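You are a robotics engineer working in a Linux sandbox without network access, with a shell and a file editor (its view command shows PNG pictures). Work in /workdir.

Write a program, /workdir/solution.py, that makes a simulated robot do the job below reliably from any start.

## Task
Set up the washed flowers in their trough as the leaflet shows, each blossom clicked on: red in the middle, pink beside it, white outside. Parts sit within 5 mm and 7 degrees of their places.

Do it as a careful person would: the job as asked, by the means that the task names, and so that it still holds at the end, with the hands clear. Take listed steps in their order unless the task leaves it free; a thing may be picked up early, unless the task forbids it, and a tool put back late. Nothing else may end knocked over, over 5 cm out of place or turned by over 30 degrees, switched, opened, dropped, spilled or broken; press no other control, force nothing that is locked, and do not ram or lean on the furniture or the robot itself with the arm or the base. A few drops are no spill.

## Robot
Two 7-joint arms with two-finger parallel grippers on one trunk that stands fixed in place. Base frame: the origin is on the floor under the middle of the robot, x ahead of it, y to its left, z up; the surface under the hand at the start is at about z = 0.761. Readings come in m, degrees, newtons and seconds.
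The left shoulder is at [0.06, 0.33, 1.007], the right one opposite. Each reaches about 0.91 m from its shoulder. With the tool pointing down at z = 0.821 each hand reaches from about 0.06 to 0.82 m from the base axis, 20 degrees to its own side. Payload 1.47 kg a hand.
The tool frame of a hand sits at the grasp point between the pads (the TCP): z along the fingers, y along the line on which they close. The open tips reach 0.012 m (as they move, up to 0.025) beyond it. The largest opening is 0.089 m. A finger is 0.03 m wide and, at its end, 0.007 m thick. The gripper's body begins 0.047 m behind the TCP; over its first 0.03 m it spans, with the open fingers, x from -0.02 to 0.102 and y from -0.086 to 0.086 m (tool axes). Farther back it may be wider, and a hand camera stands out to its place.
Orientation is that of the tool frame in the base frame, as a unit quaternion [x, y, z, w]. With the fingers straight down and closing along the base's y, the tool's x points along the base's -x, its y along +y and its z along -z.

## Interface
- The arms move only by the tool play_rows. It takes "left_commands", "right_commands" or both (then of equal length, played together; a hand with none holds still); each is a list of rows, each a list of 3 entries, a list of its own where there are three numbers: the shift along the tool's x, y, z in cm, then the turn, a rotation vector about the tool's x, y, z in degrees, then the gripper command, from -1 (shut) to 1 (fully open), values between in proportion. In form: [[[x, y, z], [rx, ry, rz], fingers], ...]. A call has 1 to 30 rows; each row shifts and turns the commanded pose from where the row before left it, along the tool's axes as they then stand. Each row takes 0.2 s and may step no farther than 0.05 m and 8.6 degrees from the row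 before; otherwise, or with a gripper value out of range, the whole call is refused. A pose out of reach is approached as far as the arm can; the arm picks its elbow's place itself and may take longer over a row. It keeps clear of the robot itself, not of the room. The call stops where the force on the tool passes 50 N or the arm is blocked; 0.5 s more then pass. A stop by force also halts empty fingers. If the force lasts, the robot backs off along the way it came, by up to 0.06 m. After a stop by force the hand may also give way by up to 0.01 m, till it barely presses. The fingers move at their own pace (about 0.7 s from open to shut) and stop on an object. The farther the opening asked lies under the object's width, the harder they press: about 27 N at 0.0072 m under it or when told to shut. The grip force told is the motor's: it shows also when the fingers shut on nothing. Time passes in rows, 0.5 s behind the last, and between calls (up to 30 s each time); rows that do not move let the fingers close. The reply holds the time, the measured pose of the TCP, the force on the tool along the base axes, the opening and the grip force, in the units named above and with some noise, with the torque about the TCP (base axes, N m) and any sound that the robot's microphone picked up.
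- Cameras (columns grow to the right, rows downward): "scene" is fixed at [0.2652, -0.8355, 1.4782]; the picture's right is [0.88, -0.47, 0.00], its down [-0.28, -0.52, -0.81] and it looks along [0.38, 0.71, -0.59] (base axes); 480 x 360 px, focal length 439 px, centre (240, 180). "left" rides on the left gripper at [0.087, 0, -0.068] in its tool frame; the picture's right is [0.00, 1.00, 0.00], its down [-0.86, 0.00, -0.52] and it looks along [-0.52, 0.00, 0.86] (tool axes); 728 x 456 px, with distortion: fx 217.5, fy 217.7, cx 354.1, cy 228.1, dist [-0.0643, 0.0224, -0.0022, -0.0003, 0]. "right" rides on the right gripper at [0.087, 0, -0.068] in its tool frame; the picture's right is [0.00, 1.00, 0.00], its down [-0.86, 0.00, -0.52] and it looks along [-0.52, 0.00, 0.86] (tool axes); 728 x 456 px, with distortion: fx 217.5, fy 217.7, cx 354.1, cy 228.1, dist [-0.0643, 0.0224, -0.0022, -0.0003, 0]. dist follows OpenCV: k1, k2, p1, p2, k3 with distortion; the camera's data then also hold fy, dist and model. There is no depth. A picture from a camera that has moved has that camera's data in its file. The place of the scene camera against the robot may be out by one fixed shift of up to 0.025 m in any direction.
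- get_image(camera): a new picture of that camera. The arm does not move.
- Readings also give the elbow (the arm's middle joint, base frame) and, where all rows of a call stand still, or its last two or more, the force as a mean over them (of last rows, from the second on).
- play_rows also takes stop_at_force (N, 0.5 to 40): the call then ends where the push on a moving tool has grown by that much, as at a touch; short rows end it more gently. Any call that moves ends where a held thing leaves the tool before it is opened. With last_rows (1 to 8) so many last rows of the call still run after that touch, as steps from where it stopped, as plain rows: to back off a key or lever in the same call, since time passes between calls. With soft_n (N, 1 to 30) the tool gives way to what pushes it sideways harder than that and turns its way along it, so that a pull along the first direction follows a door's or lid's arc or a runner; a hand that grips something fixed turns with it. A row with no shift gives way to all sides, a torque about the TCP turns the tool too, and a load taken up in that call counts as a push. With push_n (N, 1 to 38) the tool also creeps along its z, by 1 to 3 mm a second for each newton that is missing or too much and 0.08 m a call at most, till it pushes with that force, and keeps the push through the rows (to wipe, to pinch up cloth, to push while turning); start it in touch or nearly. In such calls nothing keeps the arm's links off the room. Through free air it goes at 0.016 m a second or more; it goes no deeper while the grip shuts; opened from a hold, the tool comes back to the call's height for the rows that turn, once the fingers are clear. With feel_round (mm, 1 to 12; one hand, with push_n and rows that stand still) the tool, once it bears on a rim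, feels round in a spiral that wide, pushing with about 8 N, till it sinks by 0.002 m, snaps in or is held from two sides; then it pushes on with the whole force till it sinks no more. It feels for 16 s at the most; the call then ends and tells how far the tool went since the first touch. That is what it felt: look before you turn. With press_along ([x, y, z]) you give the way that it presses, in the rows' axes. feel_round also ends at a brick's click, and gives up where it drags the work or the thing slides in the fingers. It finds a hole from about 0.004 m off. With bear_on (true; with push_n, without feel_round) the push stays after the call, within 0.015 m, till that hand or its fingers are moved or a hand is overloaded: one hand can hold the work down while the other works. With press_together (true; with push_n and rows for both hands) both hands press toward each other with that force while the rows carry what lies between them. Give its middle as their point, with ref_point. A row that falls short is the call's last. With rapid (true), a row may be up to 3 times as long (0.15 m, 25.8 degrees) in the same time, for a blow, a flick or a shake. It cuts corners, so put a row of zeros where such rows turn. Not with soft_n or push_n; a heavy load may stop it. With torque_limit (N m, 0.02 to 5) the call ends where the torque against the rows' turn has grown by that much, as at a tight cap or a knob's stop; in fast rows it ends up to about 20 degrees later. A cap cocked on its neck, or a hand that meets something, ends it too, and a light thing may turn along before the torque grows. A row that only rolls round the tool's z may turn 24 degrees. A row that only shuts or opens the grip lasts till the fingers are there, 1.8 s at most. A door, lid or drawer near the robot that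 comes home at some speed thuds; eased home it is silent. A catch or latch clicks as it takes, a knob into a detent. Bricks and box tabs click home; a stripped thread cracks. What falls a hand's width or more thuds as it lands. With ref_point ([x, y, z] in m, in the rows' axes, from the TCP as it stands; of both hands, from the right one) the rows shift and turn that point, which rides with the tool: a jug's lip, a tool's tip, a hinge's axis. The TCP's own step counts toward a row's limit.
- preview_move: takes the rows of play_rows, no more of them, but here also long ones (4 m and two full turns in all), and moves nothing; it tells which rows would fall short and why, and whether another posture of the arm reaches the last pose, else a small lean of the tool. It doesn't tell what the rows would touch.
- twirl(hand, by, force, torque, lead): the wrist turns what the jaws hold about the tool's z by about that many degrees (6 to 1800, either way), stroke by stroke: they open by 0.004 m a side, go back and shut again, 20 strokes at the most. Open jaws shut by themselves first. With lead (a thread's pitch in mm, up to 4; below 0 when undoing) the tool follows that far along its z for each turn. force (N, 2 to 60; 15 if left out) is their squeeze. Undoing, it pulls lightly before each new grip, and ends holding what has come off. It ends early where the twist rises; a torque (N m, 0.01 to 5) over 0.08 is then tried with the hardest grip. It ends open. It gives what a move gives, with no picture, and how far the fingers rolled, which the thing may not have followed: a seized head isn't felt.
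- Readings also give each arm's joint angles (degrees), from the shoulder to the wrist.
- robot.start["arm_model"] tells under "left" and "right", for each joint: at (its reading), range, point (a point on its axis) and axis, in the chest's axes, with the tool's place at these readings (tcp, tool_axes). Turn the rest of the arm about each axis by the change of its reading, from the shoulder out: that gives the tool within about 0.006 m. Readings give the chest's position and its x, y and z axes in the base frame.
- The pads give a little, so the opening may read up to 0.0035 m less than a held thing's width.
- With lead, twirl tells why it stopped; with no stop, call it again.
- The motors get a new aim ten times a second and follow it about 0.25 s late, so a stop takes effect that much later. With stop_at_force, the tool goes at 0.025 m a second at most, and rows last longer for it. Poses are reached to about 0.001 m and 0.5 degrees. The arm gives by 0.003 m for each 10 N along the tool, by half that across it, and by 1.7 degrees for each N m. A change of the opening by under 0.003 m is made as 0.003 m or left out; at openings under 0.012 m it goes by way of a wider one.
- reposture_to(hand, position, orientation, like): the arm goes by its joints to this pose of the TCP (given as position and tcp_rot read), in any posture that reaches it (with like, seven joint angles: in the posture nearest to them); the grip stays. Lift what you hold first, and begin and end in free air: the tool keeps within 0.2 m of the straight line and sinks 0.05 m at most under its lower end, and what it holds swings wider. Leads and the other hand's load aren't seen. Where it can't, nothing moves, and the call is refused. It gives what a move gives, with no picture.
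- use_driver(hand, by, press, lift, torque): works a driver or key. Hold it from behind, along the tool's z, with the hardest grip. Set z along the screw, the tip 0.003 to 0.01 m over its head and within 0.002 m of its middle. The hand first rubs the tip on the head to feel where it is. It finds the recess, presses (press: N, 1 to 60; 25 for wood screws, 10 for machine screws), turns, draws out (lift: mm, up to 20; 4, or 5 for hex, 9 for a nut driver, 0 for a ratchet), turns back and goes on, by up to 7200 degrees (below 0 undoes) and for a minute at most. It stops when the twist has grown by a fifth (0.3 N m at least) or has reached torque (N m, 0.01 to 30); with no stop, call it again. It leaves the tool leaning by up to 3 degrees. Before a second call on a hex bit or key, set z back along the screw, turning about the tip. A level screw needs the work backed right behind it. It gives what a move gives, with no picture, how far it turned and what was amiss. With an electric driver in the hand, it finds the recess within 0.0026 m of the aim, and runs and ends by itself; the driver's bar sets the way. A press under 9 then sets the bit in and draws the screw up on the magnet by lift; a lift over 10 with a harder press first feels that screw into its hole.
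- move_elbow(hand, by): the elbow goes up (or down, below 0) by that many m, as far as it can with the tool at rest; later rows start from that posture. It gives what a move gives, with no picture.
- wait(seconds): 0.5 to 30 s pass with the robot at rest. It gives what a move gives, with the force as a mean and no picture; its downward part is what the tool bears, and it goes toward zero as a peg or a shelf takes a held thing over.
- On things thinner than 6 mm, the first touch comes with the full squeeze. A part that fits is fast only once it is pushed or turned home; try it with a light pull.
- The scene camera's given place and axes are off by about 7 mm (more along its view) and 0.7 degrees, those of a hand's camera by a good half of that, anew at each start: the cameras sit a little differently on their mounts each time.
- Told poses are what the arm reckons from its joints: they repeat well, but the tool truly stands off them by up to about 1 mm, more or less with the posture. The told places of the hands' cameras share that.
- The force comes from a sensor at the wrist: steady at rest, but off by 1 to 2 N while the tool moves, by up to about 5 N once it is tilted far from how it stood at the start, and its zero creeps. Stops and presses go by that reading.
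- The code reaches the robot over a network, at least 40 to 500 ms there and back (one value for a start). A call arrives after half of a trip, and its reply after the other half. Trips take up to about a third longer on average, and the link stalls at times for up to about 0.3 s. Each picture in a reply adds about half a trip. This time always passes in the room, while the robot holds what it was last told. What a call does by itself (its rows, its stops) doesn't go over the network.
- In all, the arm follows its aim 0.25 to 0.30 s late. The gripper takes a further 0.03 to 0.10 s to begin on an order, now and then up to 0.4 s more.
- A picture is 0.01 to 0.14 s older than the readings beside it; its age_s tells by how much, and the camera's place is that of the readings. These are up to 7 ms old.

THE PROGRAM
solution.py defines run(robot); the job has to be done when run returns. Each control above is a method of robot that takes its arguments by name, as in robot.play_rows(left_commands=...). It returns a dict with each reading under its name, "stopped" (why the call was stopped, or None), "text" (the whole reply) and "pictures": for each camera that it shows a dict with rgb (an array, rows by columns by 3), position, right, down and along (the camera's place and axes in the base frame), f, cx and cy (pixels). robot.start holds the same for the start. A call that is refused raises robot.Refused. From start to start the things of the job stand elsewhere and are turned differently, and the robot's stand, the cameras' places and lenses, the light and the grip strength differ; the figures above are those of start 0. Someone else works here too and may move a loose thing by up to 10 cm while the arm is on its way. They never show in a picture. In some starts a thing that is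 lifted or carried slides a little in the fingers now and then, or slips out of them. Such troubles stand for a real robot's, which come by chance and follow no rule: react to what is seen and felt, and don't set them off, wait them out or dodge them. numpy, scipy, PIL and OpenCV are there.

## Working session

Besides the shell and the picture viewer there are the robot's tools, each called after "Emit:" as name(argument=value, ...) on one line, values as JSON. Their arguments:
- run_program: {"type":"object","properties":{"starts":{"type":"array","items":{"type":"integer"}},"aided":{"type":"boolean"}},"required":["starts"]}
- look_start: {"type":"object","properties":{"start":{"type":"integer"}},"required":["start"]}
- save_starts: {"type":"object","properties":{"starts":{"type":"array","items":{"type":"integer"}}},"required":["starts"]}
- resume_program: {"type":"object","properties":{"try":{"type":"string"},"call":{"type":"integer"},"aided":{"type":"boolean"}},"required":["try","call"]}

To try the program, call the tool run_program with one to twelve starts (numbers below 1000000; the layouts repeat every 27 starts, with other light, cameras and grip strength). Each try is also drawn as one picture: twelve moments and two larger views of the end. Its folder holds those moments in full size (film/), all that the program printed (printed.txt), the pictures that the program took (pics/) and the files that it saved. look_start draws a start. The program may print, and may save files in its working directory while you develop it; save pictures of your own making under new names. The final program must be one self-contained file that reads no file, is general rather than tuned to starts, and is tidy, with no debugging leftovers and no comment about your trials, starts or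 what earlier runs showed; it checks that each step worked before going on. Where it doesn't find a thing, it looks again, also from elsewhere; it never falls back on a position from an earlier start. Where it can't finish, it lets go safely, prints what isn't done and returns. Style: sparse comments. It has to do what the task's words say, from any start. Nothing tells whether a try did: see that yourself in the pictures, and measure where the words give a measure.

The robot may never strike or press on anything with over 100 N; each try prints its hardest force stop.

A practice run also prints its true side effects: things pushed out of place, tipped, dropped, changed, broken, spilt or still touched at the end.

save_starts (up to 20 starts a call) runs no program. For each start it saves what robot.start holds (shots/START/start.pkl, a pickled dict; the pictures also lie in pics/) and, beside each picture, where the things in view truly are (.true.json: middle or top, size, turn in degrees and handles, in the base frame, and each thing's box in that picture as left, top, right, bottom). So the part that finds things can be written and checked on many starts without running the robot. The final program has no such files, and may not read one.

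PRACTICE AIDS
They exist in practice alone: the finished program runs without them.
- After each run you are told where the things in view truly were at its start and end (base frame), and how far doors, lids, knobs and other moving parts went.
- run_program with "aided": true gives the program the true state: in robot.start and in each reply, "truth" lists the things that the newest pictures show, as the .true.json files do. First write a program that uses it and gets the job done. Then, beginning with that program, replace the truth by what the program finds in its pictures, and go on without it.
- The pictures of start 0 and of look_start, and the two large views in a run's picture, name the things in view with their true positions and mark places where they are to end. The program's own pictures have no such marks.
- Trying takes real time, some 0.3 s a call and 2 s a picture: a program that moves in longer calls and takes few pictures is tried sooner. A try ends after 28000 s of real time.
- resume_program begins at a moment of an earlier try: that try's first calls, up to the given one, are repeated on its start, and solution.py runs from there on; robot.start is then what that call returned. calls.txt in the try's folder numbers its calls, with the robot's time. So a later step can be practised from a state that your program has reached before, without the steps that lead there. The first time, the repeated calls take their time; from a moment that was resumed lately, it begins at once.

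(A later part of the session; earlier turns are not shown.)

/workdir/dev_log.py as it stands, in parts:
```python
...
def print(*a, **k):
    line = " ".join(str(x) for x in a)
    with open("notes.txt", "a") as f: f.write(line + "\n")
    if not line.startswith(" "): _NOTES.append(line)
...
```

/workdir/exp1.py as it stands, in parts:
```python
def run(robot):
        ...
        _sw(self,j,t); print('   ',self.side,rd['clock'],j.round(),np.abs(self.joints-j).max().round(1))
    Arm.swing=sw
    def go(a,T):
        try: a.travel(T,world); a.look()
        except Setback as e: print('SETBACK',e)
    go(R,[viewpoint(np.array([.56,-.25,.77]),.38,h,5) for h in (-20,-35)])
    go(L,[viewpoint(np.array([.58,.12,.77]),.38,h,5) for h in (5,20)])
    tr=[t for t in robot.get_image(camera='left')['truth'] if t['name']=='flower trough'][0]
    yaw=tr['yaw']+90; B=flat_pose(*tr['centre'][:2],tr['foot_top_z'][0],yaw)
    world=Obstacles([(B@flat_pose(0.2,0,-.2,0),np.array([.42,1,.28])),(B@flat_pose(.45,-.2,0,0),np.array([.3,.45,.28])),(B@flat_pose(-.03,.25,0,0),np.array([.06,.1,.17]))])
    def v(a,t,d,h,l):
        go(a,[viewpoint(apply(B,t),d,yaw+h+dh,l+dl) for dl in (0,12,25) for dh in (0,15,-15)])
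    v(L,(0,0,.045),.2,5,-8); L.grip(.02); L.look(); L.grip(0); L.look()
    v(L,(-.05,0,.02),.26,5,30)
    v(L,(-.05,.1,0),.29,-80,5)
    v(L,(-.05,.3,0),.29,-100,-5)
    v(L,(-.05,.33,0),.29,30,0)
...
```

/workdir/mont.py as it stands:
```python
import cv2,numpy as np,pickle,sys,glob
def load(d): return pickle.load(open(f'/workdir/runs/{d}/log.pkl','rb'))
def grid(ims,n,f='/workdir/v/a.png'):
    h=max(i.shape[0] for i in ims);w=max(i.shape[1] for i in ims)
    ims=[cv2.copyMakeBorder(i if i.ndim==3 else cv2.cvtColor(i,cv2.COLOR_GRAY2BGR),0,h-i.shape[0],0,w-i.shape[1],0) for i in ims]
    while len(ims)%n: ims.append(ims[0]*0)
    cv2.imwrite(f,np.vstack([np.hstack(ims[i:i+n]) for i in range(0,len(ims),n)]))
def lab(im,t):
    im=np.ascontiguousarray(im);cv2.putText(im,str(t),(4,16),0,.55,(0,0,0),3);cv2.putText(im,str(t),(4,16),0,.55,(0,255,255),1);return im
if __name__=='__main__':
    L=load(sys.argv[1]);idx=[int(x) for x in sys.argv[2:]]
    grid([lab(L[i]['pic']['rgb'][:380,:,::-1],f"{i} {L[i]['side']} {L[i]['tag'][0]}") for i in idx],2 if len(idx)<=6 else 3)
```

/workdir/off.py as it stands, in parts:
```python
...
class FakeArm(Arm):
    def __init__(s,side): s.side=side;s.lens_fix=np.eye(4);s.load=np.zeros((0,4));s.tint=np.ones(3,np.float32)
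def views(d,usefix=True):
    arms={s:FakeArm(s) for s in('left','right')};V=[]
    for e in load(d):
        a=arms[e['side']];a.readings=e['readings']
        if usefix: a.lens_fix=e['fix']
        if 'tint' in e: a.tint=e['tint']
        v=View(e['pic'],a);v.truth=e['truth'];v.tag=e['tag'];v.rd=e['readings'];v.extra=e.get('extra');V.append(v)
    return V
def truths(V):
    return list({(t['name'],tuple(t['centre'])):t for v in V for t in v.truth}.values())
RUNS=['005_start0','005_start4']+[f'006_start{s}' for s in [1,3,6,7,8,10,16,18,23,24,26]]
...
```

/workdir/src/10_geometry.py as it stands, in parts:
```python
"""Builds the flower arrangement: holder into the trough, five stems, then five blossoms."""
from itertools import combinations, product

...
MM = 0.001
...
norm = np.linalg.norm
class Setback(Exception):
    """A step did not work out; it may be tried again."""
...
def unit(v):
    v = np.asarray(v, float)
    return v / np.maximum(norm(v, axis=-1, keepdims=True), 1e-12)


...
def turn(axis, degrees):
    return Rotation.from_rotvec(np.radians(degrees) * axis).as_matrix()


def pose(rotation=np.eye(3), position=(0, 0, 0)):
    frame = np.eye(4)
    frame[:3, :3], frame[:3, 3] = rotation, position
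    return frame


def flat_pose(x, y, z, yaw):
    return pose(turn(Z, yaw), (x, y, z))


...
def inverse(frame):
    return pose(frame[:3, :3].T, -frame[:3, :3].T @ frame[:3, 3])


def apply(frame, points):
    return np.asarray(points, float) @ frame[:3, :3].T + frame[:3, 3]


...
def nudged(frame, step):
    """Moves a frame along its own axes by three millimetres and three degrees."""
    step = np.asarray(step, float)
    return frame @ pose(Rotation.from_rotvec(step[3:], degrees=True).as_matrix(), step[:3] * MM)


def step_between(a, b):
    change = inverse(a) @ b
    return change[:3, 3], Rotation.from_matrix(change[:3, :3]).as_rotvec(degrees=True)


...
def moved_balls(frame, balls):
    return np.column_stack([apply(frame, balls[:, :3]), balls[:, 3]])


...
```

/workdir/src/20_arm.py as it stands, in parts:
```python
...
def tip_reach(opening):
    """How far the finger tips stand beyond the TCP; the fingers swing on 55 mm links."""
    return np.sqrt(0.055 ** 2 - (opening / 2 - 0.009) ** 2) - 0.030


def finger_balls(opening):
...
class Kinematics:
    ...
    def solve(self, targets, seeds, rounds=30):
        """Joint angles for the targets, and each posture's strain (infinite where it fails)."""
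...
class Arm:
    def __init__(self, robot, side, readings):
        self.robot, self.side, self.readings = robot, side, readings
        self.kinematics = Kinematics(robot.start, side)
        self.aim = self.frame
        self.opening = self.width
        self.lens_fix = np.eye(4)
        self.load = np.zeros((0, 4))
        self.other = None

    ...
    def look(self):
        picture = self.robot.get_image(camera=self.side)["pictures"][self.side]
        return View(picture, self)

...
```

View /workdir/v/a.png

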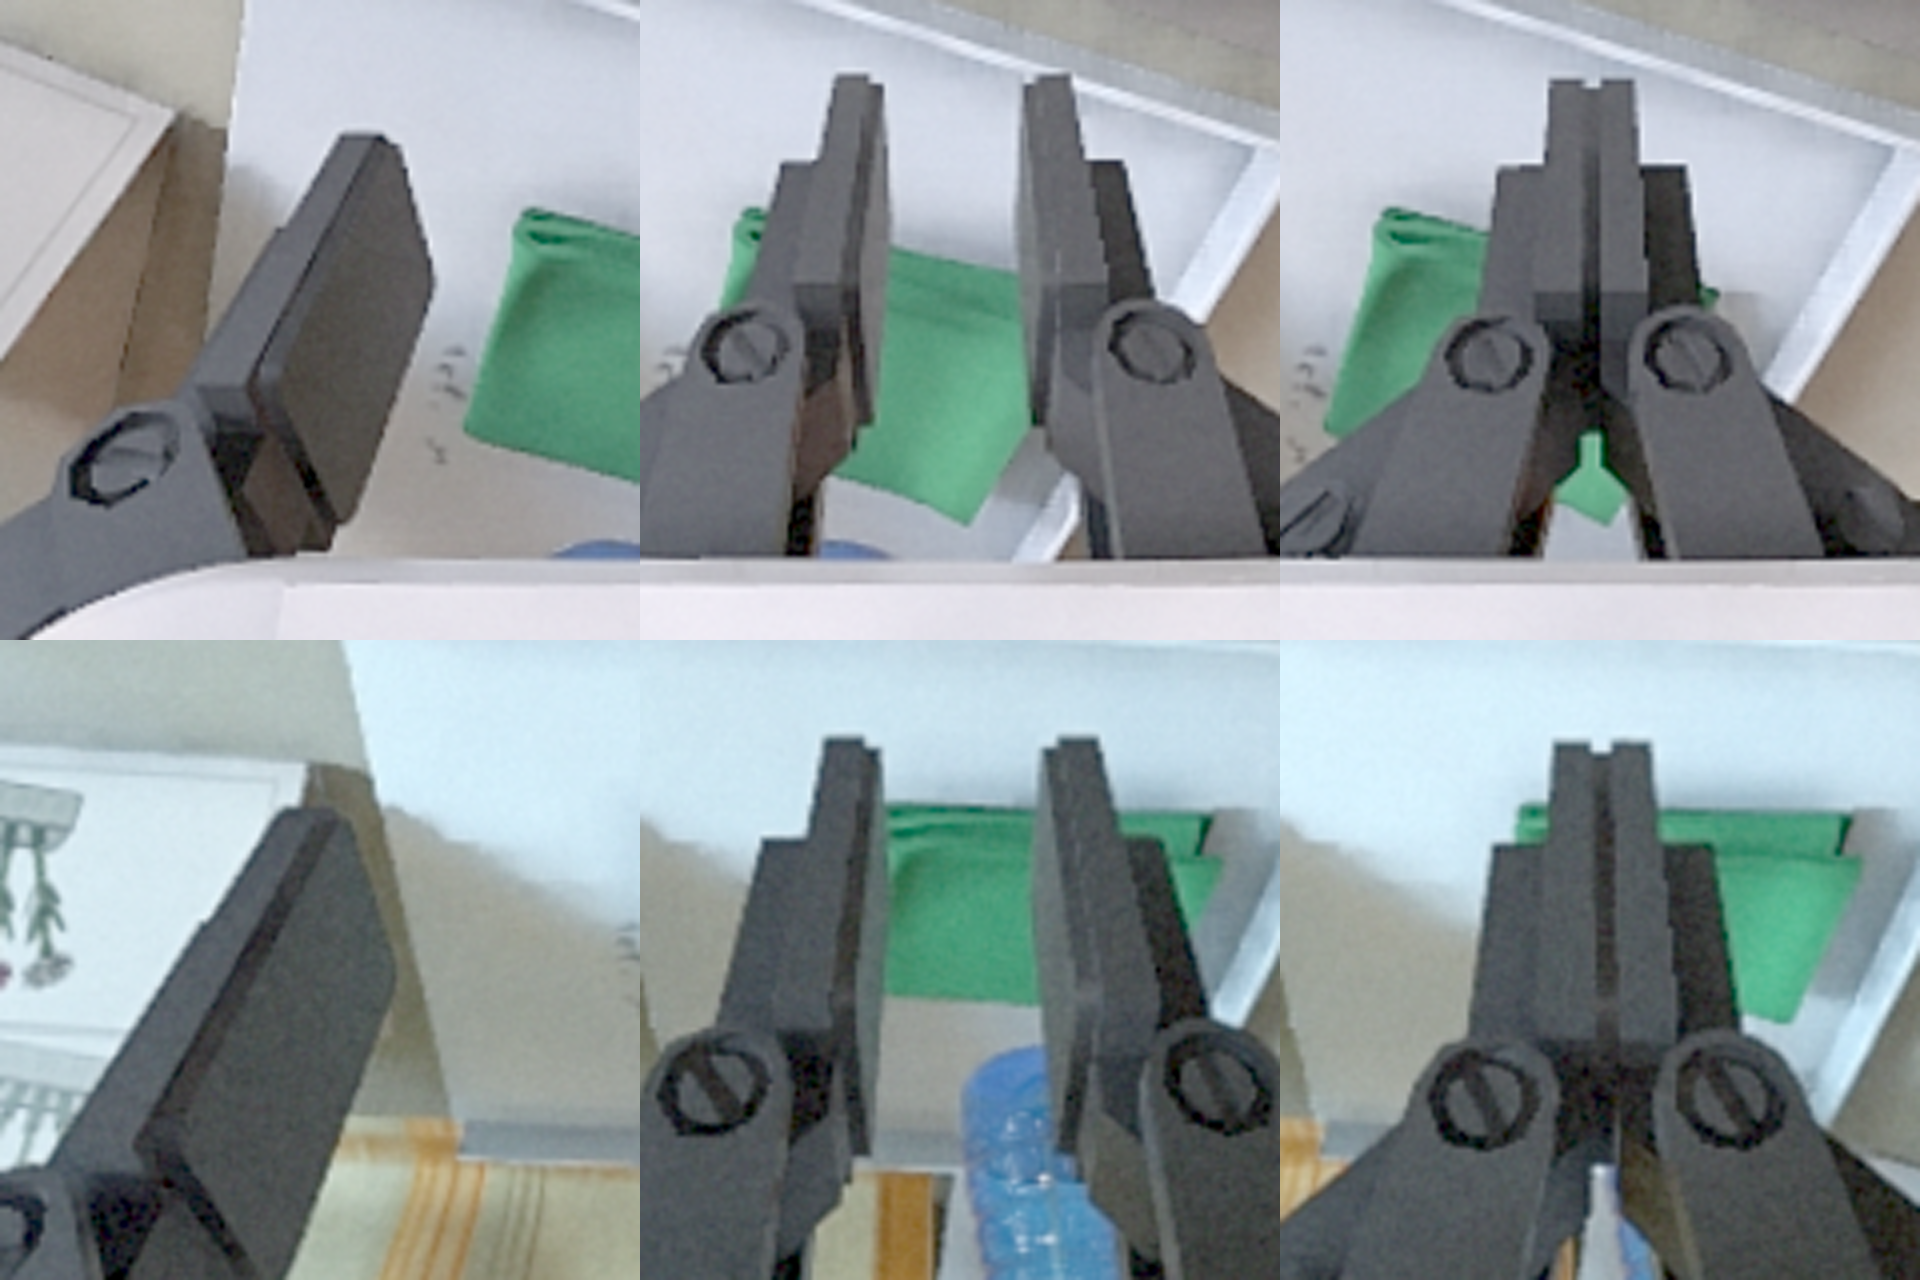

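```bash
cd /workdir; cat > src/30_view.py <<'E'
# ---------------------------------------------------------------- pictures

def sample(image, pixels, outside=0.0):
    pixels = np.asarray(pixels, np.float32)
    flat = pixels.reshape(-1, 2)
    padded = np.vstack([flat, np.zeros((-len(flat) % 512, 2), np.float32)]).reshape(-1, 512, 2)
    values = cv2.remap(image, padded, None, cv2.INTER_LINEAR, borderValue=(outside,) * 3)
    return values.reshape(-1, *image.shape[2:])[:len(flat)].reshape(*pixels.shape[:-1], *image.shape[2:])


def blurred(image, sigma):
    return cv2.GaussianBlur(np.asarray(image, np.float32), (0, 0), sigma)


def ramp(values, low, high):
    return np.clip((values - low) / (high - low), 0, 1)


class View:
    """One picture of a hand camera."""

    def __init__(self, picture, arm):
        self.arm, self.opening = arm, arm.width
        self.rgb = picture["rgb"].astype(np.float32)
        axes = np.column_stack([picture["right"], picture["down"], picture["along"]])
        self.told = pose(Rotation.from_matrix(axes).as_matrix(), picture["position"])
        self.tool = arm.frame
        self.focal = np.array([picture["f"], picture.get("fy", picture["f"])])
        self.centre = np.array([picture["cx"], picture["cy"]]) - 0.5
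        self.distortion = np.array(picture.get("dist", np.zeros(5)), float)

    @property
    def frame(self):
        return self.told @ self.arm.lens_fix

    @property
    def position(self):
        return self.frame[:3, 3]

    def project(self, points):
        local = apply(inverse(self.frame), points)
        x, y = np.moveaxis(np.clip(local[..., :2] / np.maximum(local[..., 2:], 1e-6), -3, 3), -1, 0)
        k1, k2, p1, p2, k3 = self.distortion
        r = x * x + y * y
        gain = 1 + r * (k1 + r * (k2 + r * k3))
        bent = np.stack([x * gain + 2 * p1 * x * y + p2 * (r + 2 * x * x),
                         y * gain + 2 * p2 * x * y + p1 * (r + 2 * y * y)], -1)
        return np.where(r[..., None] < 4.5, bent * self.focal + self.centre, -1e3)

    def bearings(self, pixels):
        flat = (np.asarray(pixels, float).reshape(-1, 1, 2) - self.centre) / self.focal
        flat = cv2.undistortPoints(flat, np.eye(3), self.distortion)[:, 0]
        return unit(np.column_stack([flat, np.ones(len(flat))]))

    def rays(self, pixels):
        return self.bearings(pixels) @ self.frame[:3, :3].T

    def at(self, channel, points, outside=0.0):
        return sample(getattr(self, channel), self.project(points), outside)

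    @cached_property
    def light(self):
        return np.log(blurred(self.rgb.mean(2), 0.6) + 25)

    @cached_property
    def dark(self):
        return -self.light


def edge(a, b, outward, count):
    """Points of a straight edge, each with its tangent and its outward direction."""
    points = np.linspace(a, b, count)
    return np.stack(np.broadcast_arrays(points, unit(points[-1] - points[0]), unit(outward)), 1)


def moved_edges(frame, edges):
    return edges @ frame[:3, :3].T + np.outer([1, 0, 0], frame[:3, 3])


def find_edges(view, channel, edges, reach, least):
    """Looks across each edge for the place where the channel falls off outward."""
    pixels = view.project(edges[:, 0])
    tangent = unit(view.project(edges[:, 0] + MM * edges[:, 1]) - pixels)
    normal = tangent[:, ::-1] * [1, -1]
    normal *= np.sign(((view.project(edges[:, 0] + MM * edges[:, 2]) - pixels) * normal).sum(1))[:, None]
    steps = np.arange(-reach - 1, reach + 1.01, 0.5)
    profile = sample(getattr(view, channel), pixels[:, None] + steps[:, None] * normal[:, None], np.nan)
    fall = np.nan_to_num(profile[:, :-4] - profile[:, 4:])
    steps = steps[2:-2]
    peaks = (fall[:, 1:-1] >= fall[:, :-2]) & (fall[:, 1:-1] >= fall[:, 2:])
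    best = 1 + (peaks * fall[:, 1:-1] * (1 - 0.5 * (steps[1:-1] / reach) ** 2)).argmax(1)
    before, peak, after = (fall[np.arange(len(best)), best + i] for i in (-1, 0, 1))
    fine = np.clip((after - before) / np.maximum(2 * (2 * peak - before - after), 1e-9), -1, 1)
    found = (peak > least) & (peak >= before) & (peak >= after)
    return pixels + (steps[best] + fine / 2)[:, None] * normal, normal, found * np.minimum(1, peak / (3 * least))


def fit_edges(outline, spread, views, channel, reaches, least=0.04):
    """Fits the parameters of `outline(parameters, view)`, which start at zero give or take `spread`.

    Returns them and, for each view, which edge points the picture bears out."""
    parameters = np.zeros(len(spread))
    for reach in reaches:
        found = [find_edges(view, channel, outline(parameters, view), reach, least) for view in views]

        def misses(p):
            return [((view.project(outline(p, view)[:, 0]) - pixels) * normal).sum(1)
                    for view, (pixels, normal, _) in zip(views, found)]

        miss = np.concatenate(misses(parameters))
        slope = np.column_stack([(np.concatenate(misses(parameters + d)) - miss) / 0.01
                                 for d in 0.01 * np.eye(len(spread))])
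        trust = np.concatenate([weight for _, _, weight in found]) * (np.abs(slope).max(1) < 100)
        prior, step = np.diag(1 / np.square(spread)), np.zeros(len(spread))
        for scale in (1, 0.5, 0.25, 0.2, 0.2):
            weight = trust / (1 + ((miss + slope @ step) / max(0.5, scale * reach)) ** 2) ** 2
            weighted = slope.T * weight
            step = -np.linalg.solve(weighted @ slope + prior, weighted @ miss + prior @ parameters)
        parameters = parameters + step
    return parameters, [(np.abs(m) < 1) & (f[2] > 0) for m, f in zip(misses(parameters), found)]
E
sed -i 's/^from itertools import/from functools import cached_property\nfrom itertools import/' src/10_geometry.py
cat > t_f.py <<'E'
from off import *
BA=pickle.load(open('ba.pkl','rb'))
def fedges(w,g):
    t=tip_reach(w)/MM;h=w/2/MM;E=[]
    for s in(-1,1):
        E+=[edge((16,s*(h+6+g[0]),t-4),(16,s*(h+6+g[0]),t-13),(0,s,0),6),
            edge((15.4+g[1],s*(h+2.7),t-.6+g[1]),(15.4+g[1],s*(h+5),t-.6+g[1]),(1,0,1),4),
            edge((10,s*(h+g[2]),t-1+g[3]),(-10,s*(h+g[2]),t-1+g[3]),(0,-s,0),10),
            edge((-15+g[4],s*(h+g[2]),t-6),(-15+g[4],s*(h+g[2]),t-30),(0,-s,0),10)]
    E=np.vstack(E);E[:,0]*=MM;return E
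D=[]
for d in RUNS:
    V=views(d)
    for side,idx in(('left',(1,2,3)),('right',(0,12,13))):
        W=[V[i] for i in idx];ms=[inverse(v.tool)@v.told for v in V if v.arm.side==side]
        M=pose(Rotation.from_matrix([m[:3,:3] for m in ms]).mean().as_matrix(),np.median([m[:3,3] for m in ms],0))
        D.append((d,side,W,M))
def fit(W,M,p0,g,sp,re=(8,4,2,2),free=False):
    def out(p,v): return moved_edges(v.told@inverse(nudged(np.eye(4),p0+p[:6]))@inverse(M),fedges(v.opening,g+p[6:]))
    p,ok=fit_edges(out,list(sp)+[1 if free else 1e-3]*5,W,'dark',re,.1);return p,np.concatenate(ok).mean()
g=np.zeros(5)
for it in range(3):
    P=np.array([fit(W,M,BA[d,s],g,[1,1,1,1e-3,1e-3,1e-3],free=True)[0] for d,s,W,M in D]);g+=np.median(P[:,6:],0);print(g,np.median(P[:,:3],0),P[:,6:].std(0))
for d,s,W,M in D:
    p,ok=fit(W,M,BA[d,s],g,[9,9,9,1e-3,1e-3,1e-3]);q,ok2=fit(W,M,np.zeros(6),g,[9,9,9,1,1,1],(24,12,6,3,2))
    print(d,s,M[:3,3]*1000,p[:3],round(ok,2),'| alone',q[:6]-BA[d,s],round(ok2,2))
E
python3 t_f.py
```

```text
[ 0.6  -0.67  0.29  0.06  0.24] [-0.03 -0.04  0.26] [0.19 0.32 0.14 0.5  0.29]
[ 0.65 -0.71  0.3  -0.05  0.26] [-0.03 -0.    0.15] [0.18 0.32 0.15 0.5  0.29]
[ 0.65 -0.73  0.29 -0.11  0.28] [-0.03  0.02  0.1 ] [0.18 0.32 0.15 0.49 0.29]
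005_start0 left [ 86.7    0.43 -67.97] [ 0.24  1.18 -0.62] 0.82 | alone [ 0.2   0.93 -0.54 -0.13  0.01 -0.03] 0.82
005_start0 right [ 85.54   0.32 -66.7 ] [ 0.05  1.74 -0.97] 0.89 | alone [-0.2   2.18 -1.14  0.23  0.12 -0.01] 0.89
005_start4 left [ 86.77   0.61 -67.95] [-0.56 -0.   -0.18] 0.89 | alone [-1.29 -0.41 -0.01 -0.22  0.3  -0.07] 0.89
005_start4 right [ 85.71   0.26 -66.65] [-0.55  0.56  0.29] 0.91 | alone [ 0.28  0.49  0.31 -0.04 -0.35  0.09] 0.91
006_start1 left [ 86.88   0.61 -67.88] [-0.14  0.27 -0.05] 0.88 | alone [-0.72  0.26 -0.04 -0.    0.27 -0.02] 0.88
006_start1 right [ 85.8    0.24 -66.7 ] [-0.03  0.75 -0.02] 0.84 | alone [ 0.66  0.81 -0.06  0.03 -0.27  0.16] 0.83
006_start3 left [ 86.77   0.55 -67.97] [0.03 0.34 1.02] 0.89 | alone [-0.13  0.53  0.96  0.1   0.04 -0.1 ] 0.89
006_start3 right [ 85.71   0.39 -66.69] [-0.67 -2.13  3.87] 0.9 | alone [-1.42 -1.01  3.35  0.62  0.38  0.06] 0.9
006_start6 left [ 86.67   0.49 -67.98] [-0.14 -1.33  0.91] 0.84 | alone [-0.06 -1.3   0.9   0.02 -0.02  0.04] 0.84
006_start6 right [ 85.62   0.35 -66.77] [-1.69 -1.26 -1.52] 0.89 | alone [-2.72 -2.5  -1.01 -0.67  0.45 -0.04] 0.88
006_start7 left [ 86.69   0.47 -67.81] [-0.01 -0.09 -0.16] 0.86 | alone [-0.05 -0.42 -0.03 -0.18  0.03  0.04] 0.86
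006_start7 right [ 85.49   0.41 -66.82] [-0.02 -0.67  0.93] 0.86 | alone [ 0.88 -0.31  0.81  0.19 -0.35  0.15] 0.86
006_start8 left [ 86.61   0.67 -67.92] [ 0.23  0.17 -0.97] 0.87 | alone [ 0.64  0.14 -0.99 -0.04 -0.19  0.06] 0.67
006_start8 right [ 85.53   0.13 -66.77] [ 1.35  2.02 -1.11] 0.91 | alone [ 1.57  2.68 -1.35  0.36 -0.12 -0.04] 0.91
006_start10 left [ 86.66   0.65 -67.98] [ 0.04 -0.6   1.21] 0.95 | alone [-0.26 -1.03  1.38 -0.24  0.13 -0.05] 0.95
006_start10 right [ 85.35   0.39 -65.95] [-1.45 -0.23  0.94] 0.91 | alone [-2.22  0.2   0.8   0.22  0.32 -0.06] 0.91
006_start16 left [ 86.66   0.54 -67.99] [-0.33 -0.37  0.41] 0.93 | alone [-1.1  -0.72  0.54 -0.2   0.32 -0.11] 0.93
006_start16 right [ 85.72   0.55 -66.66] [1.28 0.78 0.1 ] 0.93 | alone [ 1.04  0.78  0.1   0.01  0.06 -0.14] 0.93
006_start18 left [ 86.56   0.59 -68.03] [-0.21  0.49 -0.45] 0.87 | alone [-0.09  0.43 -0.45 -0.04 -0.05  0.01] 0.87
006_start18 right [ 85.47   0.19 -66.85] [-1.24 -1.7   1.02] 0.91 | alone [-1.75 -0.96  0.83  0.38  0.24  0.05] 0.91
006_start23 left [ 84.84   0.51 -65.21] [ 0.    0.37 -0.05] 0.92 | alone [-0.49 -0.79  0.34 -0.59  0.21 -0.03] 0.93
006_start23 right [ 85.72   0.42 -66.77] [-1.19 -2.53  0.24] 0.81 | alone [-0.99 -2.37  0.19  0.04 -0.05  0.13] 0.78
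006_start24 left [ 86.67   0.42 -67.94] [0.17 0.54 0.19] 0.92 | alone [ 0.07  0.39  0.24 -0.08  0.03 -0.04] 0.92
006_start24 right [ 85.54   0.26 -66.78] [-0.55 -1.19  0.31] 0.89 | alone [-1.66 -2.74  0.94 -0.88  0.45 -0.23] 0.9
006_start26 left [ 86.67   0.51 -67.91] [ 0.2  -0.79  0.59] 0.88 | alone [-0.28  0.08  0.34  0.48  0.21 -0.07] 0.89
006_start26 right [ 85.84   0.08 -66.78] [ 0.16  0.22 -0.11] 0.93 | alone [-0.19  0.7  -0.3   0.28  0.15 -0.05] 0.93
```

```bash
cd /workdir; cat > src/35_calib.py <<'E'
# ---------------------------------------------------------------- camera calibration

def finger_outline(opening):
    tip, half, edges = tip_reach(opening) / MM, opening / 2 / MM, []
    for side in (-1, 1):
        pad, back = side * (half + 0.3), side * (half + 6.65)
        edges += [edge((16, back, tip - 4), (16, back, tip - 13), side * Y, 6),
                  edge((14.7, pad + side * 2.4, tip - 1.35), (14.7, pad + side * 4.7, tip - 1.35), X + Z, 4),
                  edge((10, pad, tip - 1.1), (-10, pad, tip - 1.1), -side * Y, 10),
                  edge((-14.7, pad, tip - 6), (-14.7, pad, tip - 30), -side * Y, 10)]
    return np.vstack(edges) * [[MM], [1], [1]]


def matched_bearings(views):
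    sift, features, pairs = cv2.SIFT_create(1200, contrastThreshold=0.012), [], []
    for view in views:
        points, marks = sift.detectAndCompute(view.rgb.mean(2).astype(np.uint8), view.clear.astype(np.uint8))
        if len(points) > 10:
            features.append((view, view.bearings([np.subtract(p.pt, 0.25) for p in points]), marks))
    for (first, a, marks_a), (second, b, marks_b) in combinations(features, 2):
        matches = [(m.queryIdx, m.trainIdx) for m, rival in cv2.BFMatcher().knnMatch(marks_a, marks_b, k=2)
                   if m.distance < 0.8 * rival.distance]
        if len(matches) > 5 and norm(first.position - second.position) > 0.03:
            i, j = np.transpose(matches)
            pairs.append((first, a[i], second, b[j]))
    return pairs


def calibrate(arm, views):
    """Finds how the camera sits on its mount: its place from the fingers, its turn from the scene."""
    mount = arm.mount

    def outline(step, view):
        return moved_edges(view.frame @ inverse(mount @ nudged(np.eye(4), step)), finger_outline(view.opening))

    step, seen = fit_edges(outline, [8, 8, 10, 0.3, 0.3, 0.3], [v for v in views if v.opening > 0.015],
                           "dark", (24, 12, 6, 3, 2), 0.1)
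    if np.concatenate(seen).mean() < 0.5:
        raise Setback(f"the {arm.side} camera does not show its fingers clearly")
    arm.lens_fix = nudged(np.eye(4), step)
    pivot = pose(position=apply(inverse(mount @ arm.lens_fix), (0.005, 0, 0.008)))
    pairs = matched_bearings(views)

    def turned(twist):
        return arm.lens_fix @ nudged(pivot, [0, 0, 0, *twist]) @ inverse(pivot)

    def misses(twist):
        fix, out = turned(twist), []
        for first, a, second, b in pairs:
            one, two = first.told @ fix, second.told @ fix
            a, b, base = a @ one[:3, :3].T, b @ two[:3, :3].T, unit(two[:3, 3] - one[:3, 3])
            out.append(first.focal[0] * (np.cross(base, a) * b).sum(1)
                       / np.hypot(norm(np.cross(base, a), axis=1), norm(np.cross(base, b), axis=1)))
        return np.concatenate(out + [2 * twist])

    twist = np.zeros(3)
    for gate, scale in ((5, 1.5), (2, 0.5)):
        near = np.abs(misses(twist)) < gate
        twist = least_squares(lambda t: misses(t)[near], twist, loss="cauchy", f_scale=scale).x
    arm.lens_fix = turned(twist)
E
python3 - <<'E'
s=open('src/30_view.py').read()
s=s.replace("        self.tool = arm.frame\n","        self.mount = inverse(arm.frame) @ self.told\n")
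s=s.replace('''    @property
    def position(self):''','''    @property
    def tool(self):
        return self.told @ inverse(self.arm.mount)

    @property
    def position(self):''')
s=s.replace('''    @cached_property
    def light(self):''','''    @cached_property
    def clear(self):
        """One where the picture is not taken up by the camera's own hand."""
        mask = np.ones(self.rgb.shape[:2], np.float32)
        balls = moved_balls(self.tool, finger_balls(self.opening))
        for ball, pixel in zip(balls, self.project(balls[:, :3])):
            size = self.focal[0] * (ball[3] + MM) / apply(inverse(self.frame), ball[:3])[2]
            cv2.circle(mask, (round(pixel[0]), round(pixel[1])), round(size), 0, -1)
        mask[max(0, round(self.project(apply(self.tool, (0.023, 0, -0.045)))[1])):] = 0
        return mask

    @cached_property
    def light(self):''')
open('src/30_view.py','w').write(s)
s=open('src/20_arm.py').read()
s=s.replace('''        picture = self.robot.get_image(camera=self.side)["pictures"][self.side]
        return View(picture, self)''','''        view = View(self.robot.get_image(camera=self.side)["pictures"][self.side], self)
        self.mounts.append(view.mount)
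        return view''').replace('''        self.load = np.zeros''','''        self.mounts = []
        self.tint = np.ones(3, np.float32)
        self.load = np.zeros''').replace('''    @property
    def joints(self):''','''    @property
    def mount(self):
        """The camera's told place in the tool frame."""
        middle = np.median(self.mounts, 0)
        return pose(Rotation.from_matrix(middle[:3, :3]).as_matrix(), middle[:3, 3])

    @property
    def joints(self):''')
open('src/20_arm.py','w').write(s)
s=open('off.py').read()
s=s.replace("s.side=side;","s.side=side;s.mounts=[];").replace("v.truth=e","a.mounts.append(v.mount);v.truth=e")
s+='''
def cviews(d):
    V=views(d);C=pickle.load(open('/workdir/cal.pkl','rb'))
    for v in V: v.arm.lens_fix=C[d,v.arm.side]
    tr=[t for t in truths(V) if t['name']=='flower trough'][0]
    return V,flat_pose(*tr['centre'][:2],(tr['foot_top_z'][0]+tr['centre'][2]-.0225)/2,tr['yaw']+90)
def ortho(v,F,ur,vr,res):
    a,b=np.meshgrid(np.arange(ur[0],ur[1],res)*MM,np.arange(vr[0],vr[1],res)*MM)
    im=v.at('rgb',apply(F,np.stack([a,b,0*a],-1)))[...,::-1]
    im=np.ascontiguousarray((255*(im/255)**.7).astype(np.uint8))
    for x in range(ur[0],ur[1],10):
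        for y in range(vr[0],vr[1],10):
            cv2.circle(im,(round((x-ur[0])/res),round((y-vr[0])/res)),2 if x%50==0 and y%50==0 else 1,(0,0,255) if x==0 or y==0 else (255,0,0),-1)
    return im
'''
open('off.py','w').write(s)
E
python3 - <<'E'
from off import *
BA=pickle.load(open('ba.pkl','rb'));C={}
for d in RUNS:
    V=views(d)
    for s in('left','right'):
        W=[v for v in V if v.arm.side==s];calibrate(W[0].arm,W);C[d,s]=W[0].arm.lens_fix
pickle.dump(C,open('cal.pkl','wb'))
E=np.array([np.r_[step_between(nudged(np.eye(4),BA[k]),C[k])]*[1e3,1e3,1e3,1,1,1] for k in C]);print(E[::2].std(0),E[1::2].std(0))
V,B=cviews('005_start0')
sw=pose(np.array([[0,1,0],[1,0,0],[0,0,-1.]]))
ims=[ortho(V[4],B@pose(position=(0,0,.045))@sw,(-120,120),(-50,50),.25),ortho(V[4],B@pose(position=(0,0,.006))@sw,(-120,120),(-50,50),.25),
ortho(V[8],B@pose(position=(0,0,.03))@sw,(150,450),(-100,30),.3125),ortho(V[1],B@pose(position=(0,0,0))@sw,(-600,840),(-250,350),1.5)]
import json
def pv(f,arm):
    c=json.load(open(f+'.json'));c['rgb']=cv2.imread(f+'.png')[...,::-1];return View(c,arm)
v=pv('runs/003_start0/pics/023_right',V[0].arm)
ims.append(ortho(v,flat_pose(.45,-.111,.769,-71)@pose(turn(X,-90)),(-100,100),(-80,10),.21))
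v=pv('runs/003_start0/pics/026_right',V[0].arm)
ims.append(ortho(v,flat_pose(.438,-.32,.769,-90)@pose(turn(X,-90)),(-30,30),(-50,10),.15))
grid(ims,2)
E
```

```text
[0.31 0.7  0.63 0.07 0.04 0.04] [1.24 1.7  1.24 0.24 0.18 0.07]
```

View /workdir/v/a.png

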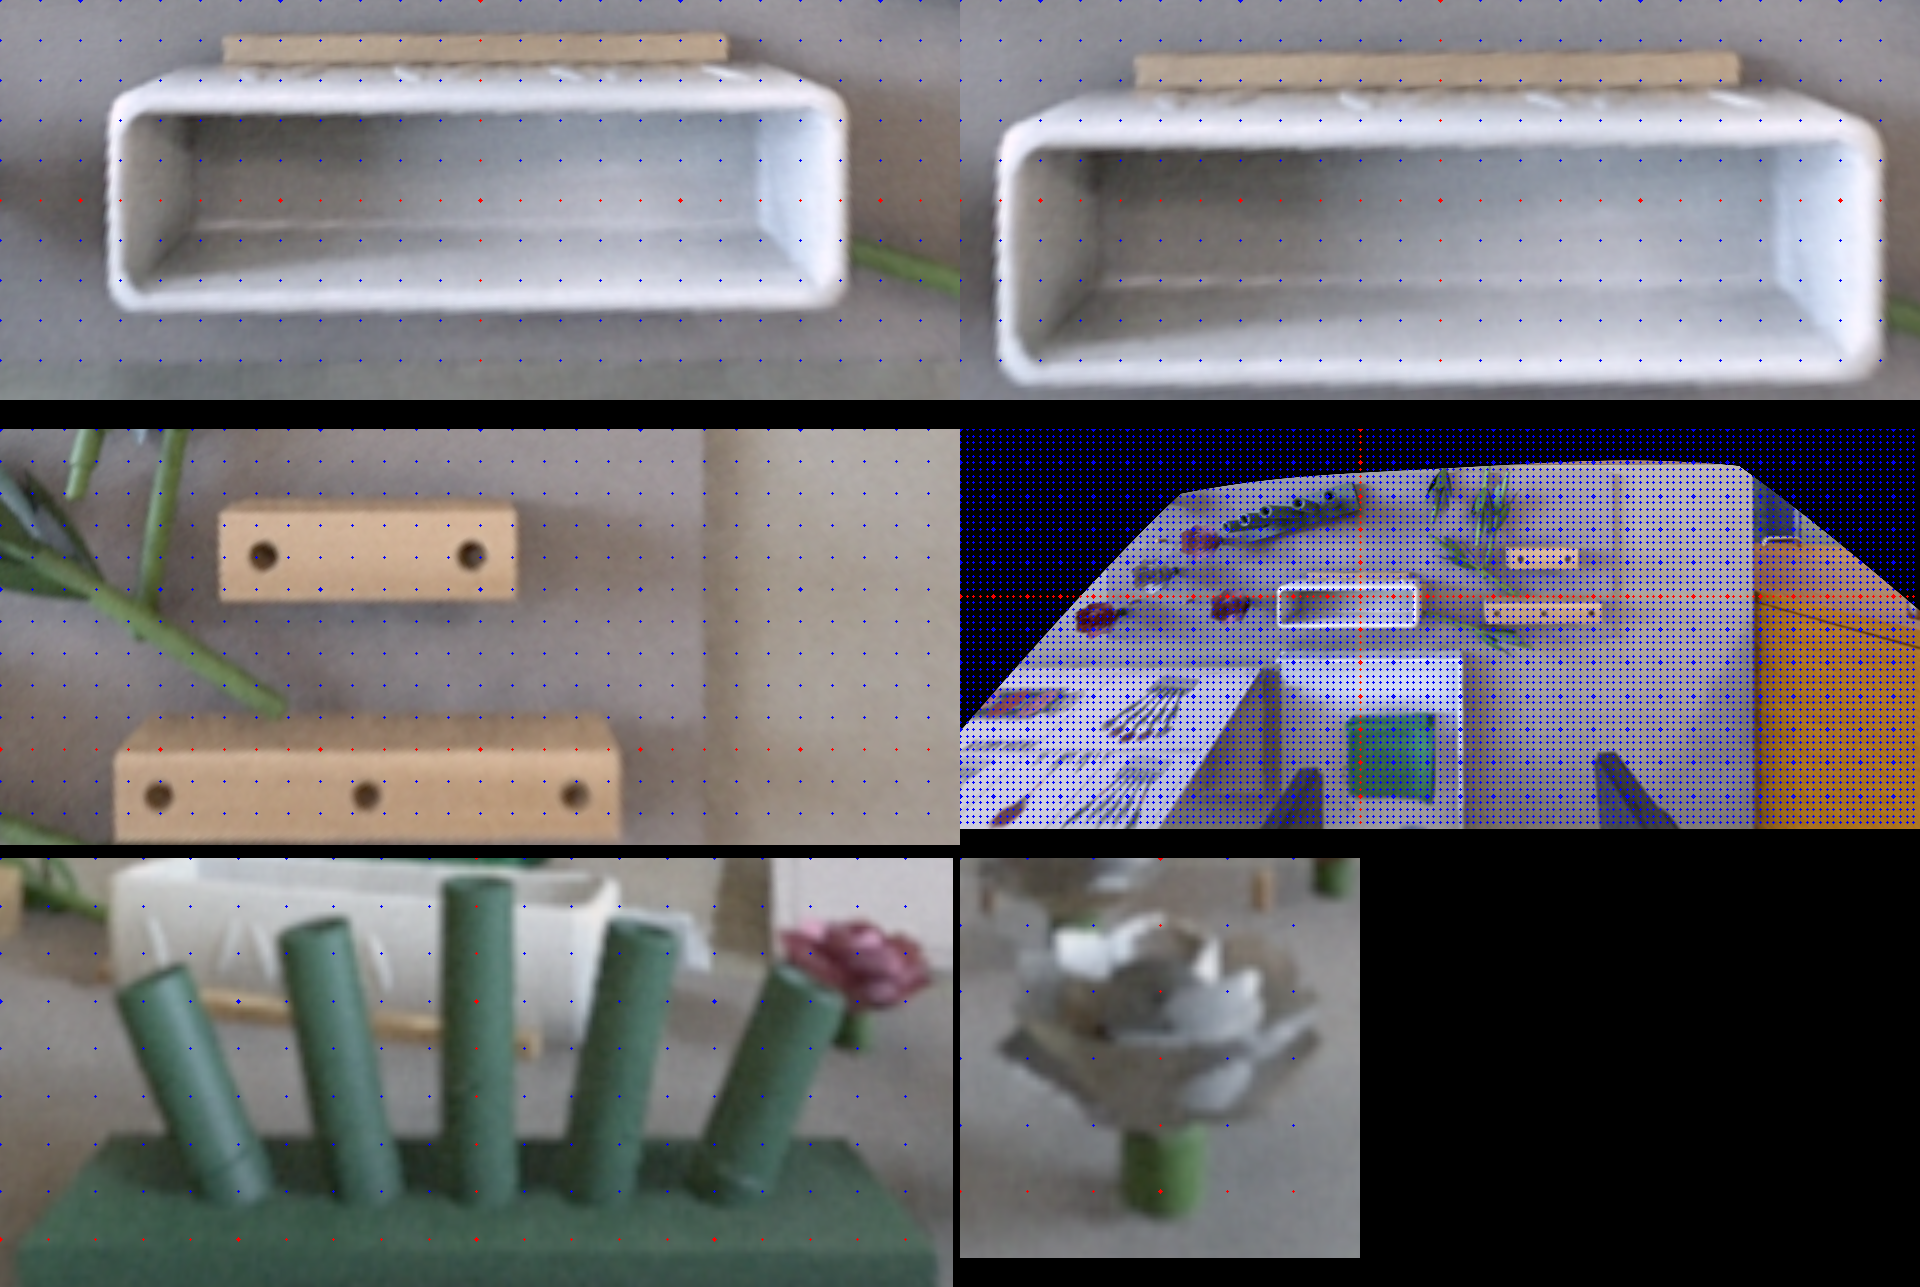

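```bash
cd /workdir; python3 - <<'E'
s=open('src/30_view.py').read()
s=s.replace('''        return -self.light
''','''        return -self.light

    @cached_property
    def logs(self):
        return np.log(blurred(self.rgb, 0.6) / self.arm.tint + 8)

    @cached_property
    def green(self):
        return self.logs @ np.float32([-0.5, 1, -0.5])

    @cached_property
    def lime(self):
        """High on stems and blossom sockets, low on the bluer holder."""
        return np.minimum(self.logs @ np.float32([0, 1, -1]), 1.6 * self.green)

    @cached_property
    def warm(self):
        return self.logs @ np.float32([1, 0, -1])
''')
open('src/30_view.py','w').write(s)
s=open('off.py').read()
s=s.replace("    return V,flat_pose(","    B=flat_pose(").replace("tr['yaw']+90)\n","""tr['yaw']+90)
    for side in('left','right'):
        W=[v for v in V if v.arm.side==side];balance(W[0].arm,W,B)
    return V,B
""")
open('off.py','w').write(s)
E
cat >> src/35_calib.py <<'E'


def balance(arm, views, bench):
    """Takes the grey board as the camera's neutral colour."""
    spots = apply(bench, [(x, y, 0) for x in np.linspace(-0.17, 0.05, 15) for y in np.linspace(-0.36, 0.36, 45)])
    colours = np.vstack([view.at("rgb", spots)[view.at("clear", spots) > 0.99] for view in views]) + 1
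    arm.tint = np.median(colours / colours.mean(1, keepdims=True), 0).astype(np.float32)
    for view in views:
        view.forget_colours()
E
python3 - <<'E'
s=open('src/30_view.py').read()
s=s.replace('''    @cached_property
    def clear(self):''','''    def forget_colours(self):
        for name, member in vars(View).items():
            if isinstance(member, cached_property):
                vars(self).pop(name, None)

    @cached_property
    def clear(self):''')
open('src/30_view.py','w').write(s)
from off import *
ims=[]
for d,i in (('006_start8',9),('006_start1',6),('006_start7',9),('005_start4',6),('006_start6',18),('006_start24',17)):
    V,B=cviews(d);v=V[i]
    spots = apply(B, [(x, y, 0) for x in np.linspace(-0.17, 0.05, 15) for y in np.linspace(-0.36, 0.36, 45)])
    print(d,v.arm.tint,np.array([np.median(w.at('green',spots)[w.at('clear',spots)>.9]) for w in V[::2]]),np.array([np.median(w.at('warm',spots)[w.at('clear',spots)>.9]) for w in V[::2]]))
    f=lambda a:(np.clip(a,0,1)*255).astype(np.uint8)[:290,50:690]
    ims+=[f((v.rgb/v.arm.tint/255)**.7*(.5+.5*v.clear[...,None]))[...,::-1],f(v.green+.3),f(v.lime*.8+.2)]
grid(ims,3)
E
```

```text
006_start8 [0.96 1.04 1.  ] [-0.01  0.    0.   -0.    0.    0.   -0.   -0.   -0.01 -0.  ] [-0.01  0.    0.   -0.04  0.11  0.04  0.03  0.03 -0.   -0.06]
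006_start1 [1.04 1.01 0.94] [-0.   -0.01 -0.01 -0.01  0.01  0.01  0.    0.   -0.   -0.  ] [ 0.   -0.01 -0.01 -0.01  0.13  0.05  0.    0.   -0.   -0.  ]
006_start7 [1.08 0.98 0.92] [-0.   -0.01 -0.01 -0.01 -0.01 -0.01 -0.   -0.   -0.    0.  ] [ 0.   -0.04 -0.03 -0.05  0.19  0.06  0.01  0.01 -0.   -0.03]
005_start4 [1.05 1.02 0.92] [-0.   -0.   -0.   -0.01 -0.   -0.    0.    0.   -0.   -0.  ] [ 0.   -0.03 -0.03 -0.05  0.05  0.03 -0.    0.   -0.01 -0.02]
006_start6 [0.94 1.02 1.04] [-0. -0. -0. -0.  0.  0. -0. -0. -0.  0.] [ 0.   -0.01 -0.01 -0.02  0.07  0.04  0.   -0.   -0.   -0.01]
006_start24 [1.01 1.01 0.98] [-0.   -0.   -0.   -0.   -0.01 -0.01 -0.    0.   -0.   -0.  ] [-0.01 -0.01 -0.01 -0.02  0.05  0.03  0.02  0.02 -0.   -0.  ]
```

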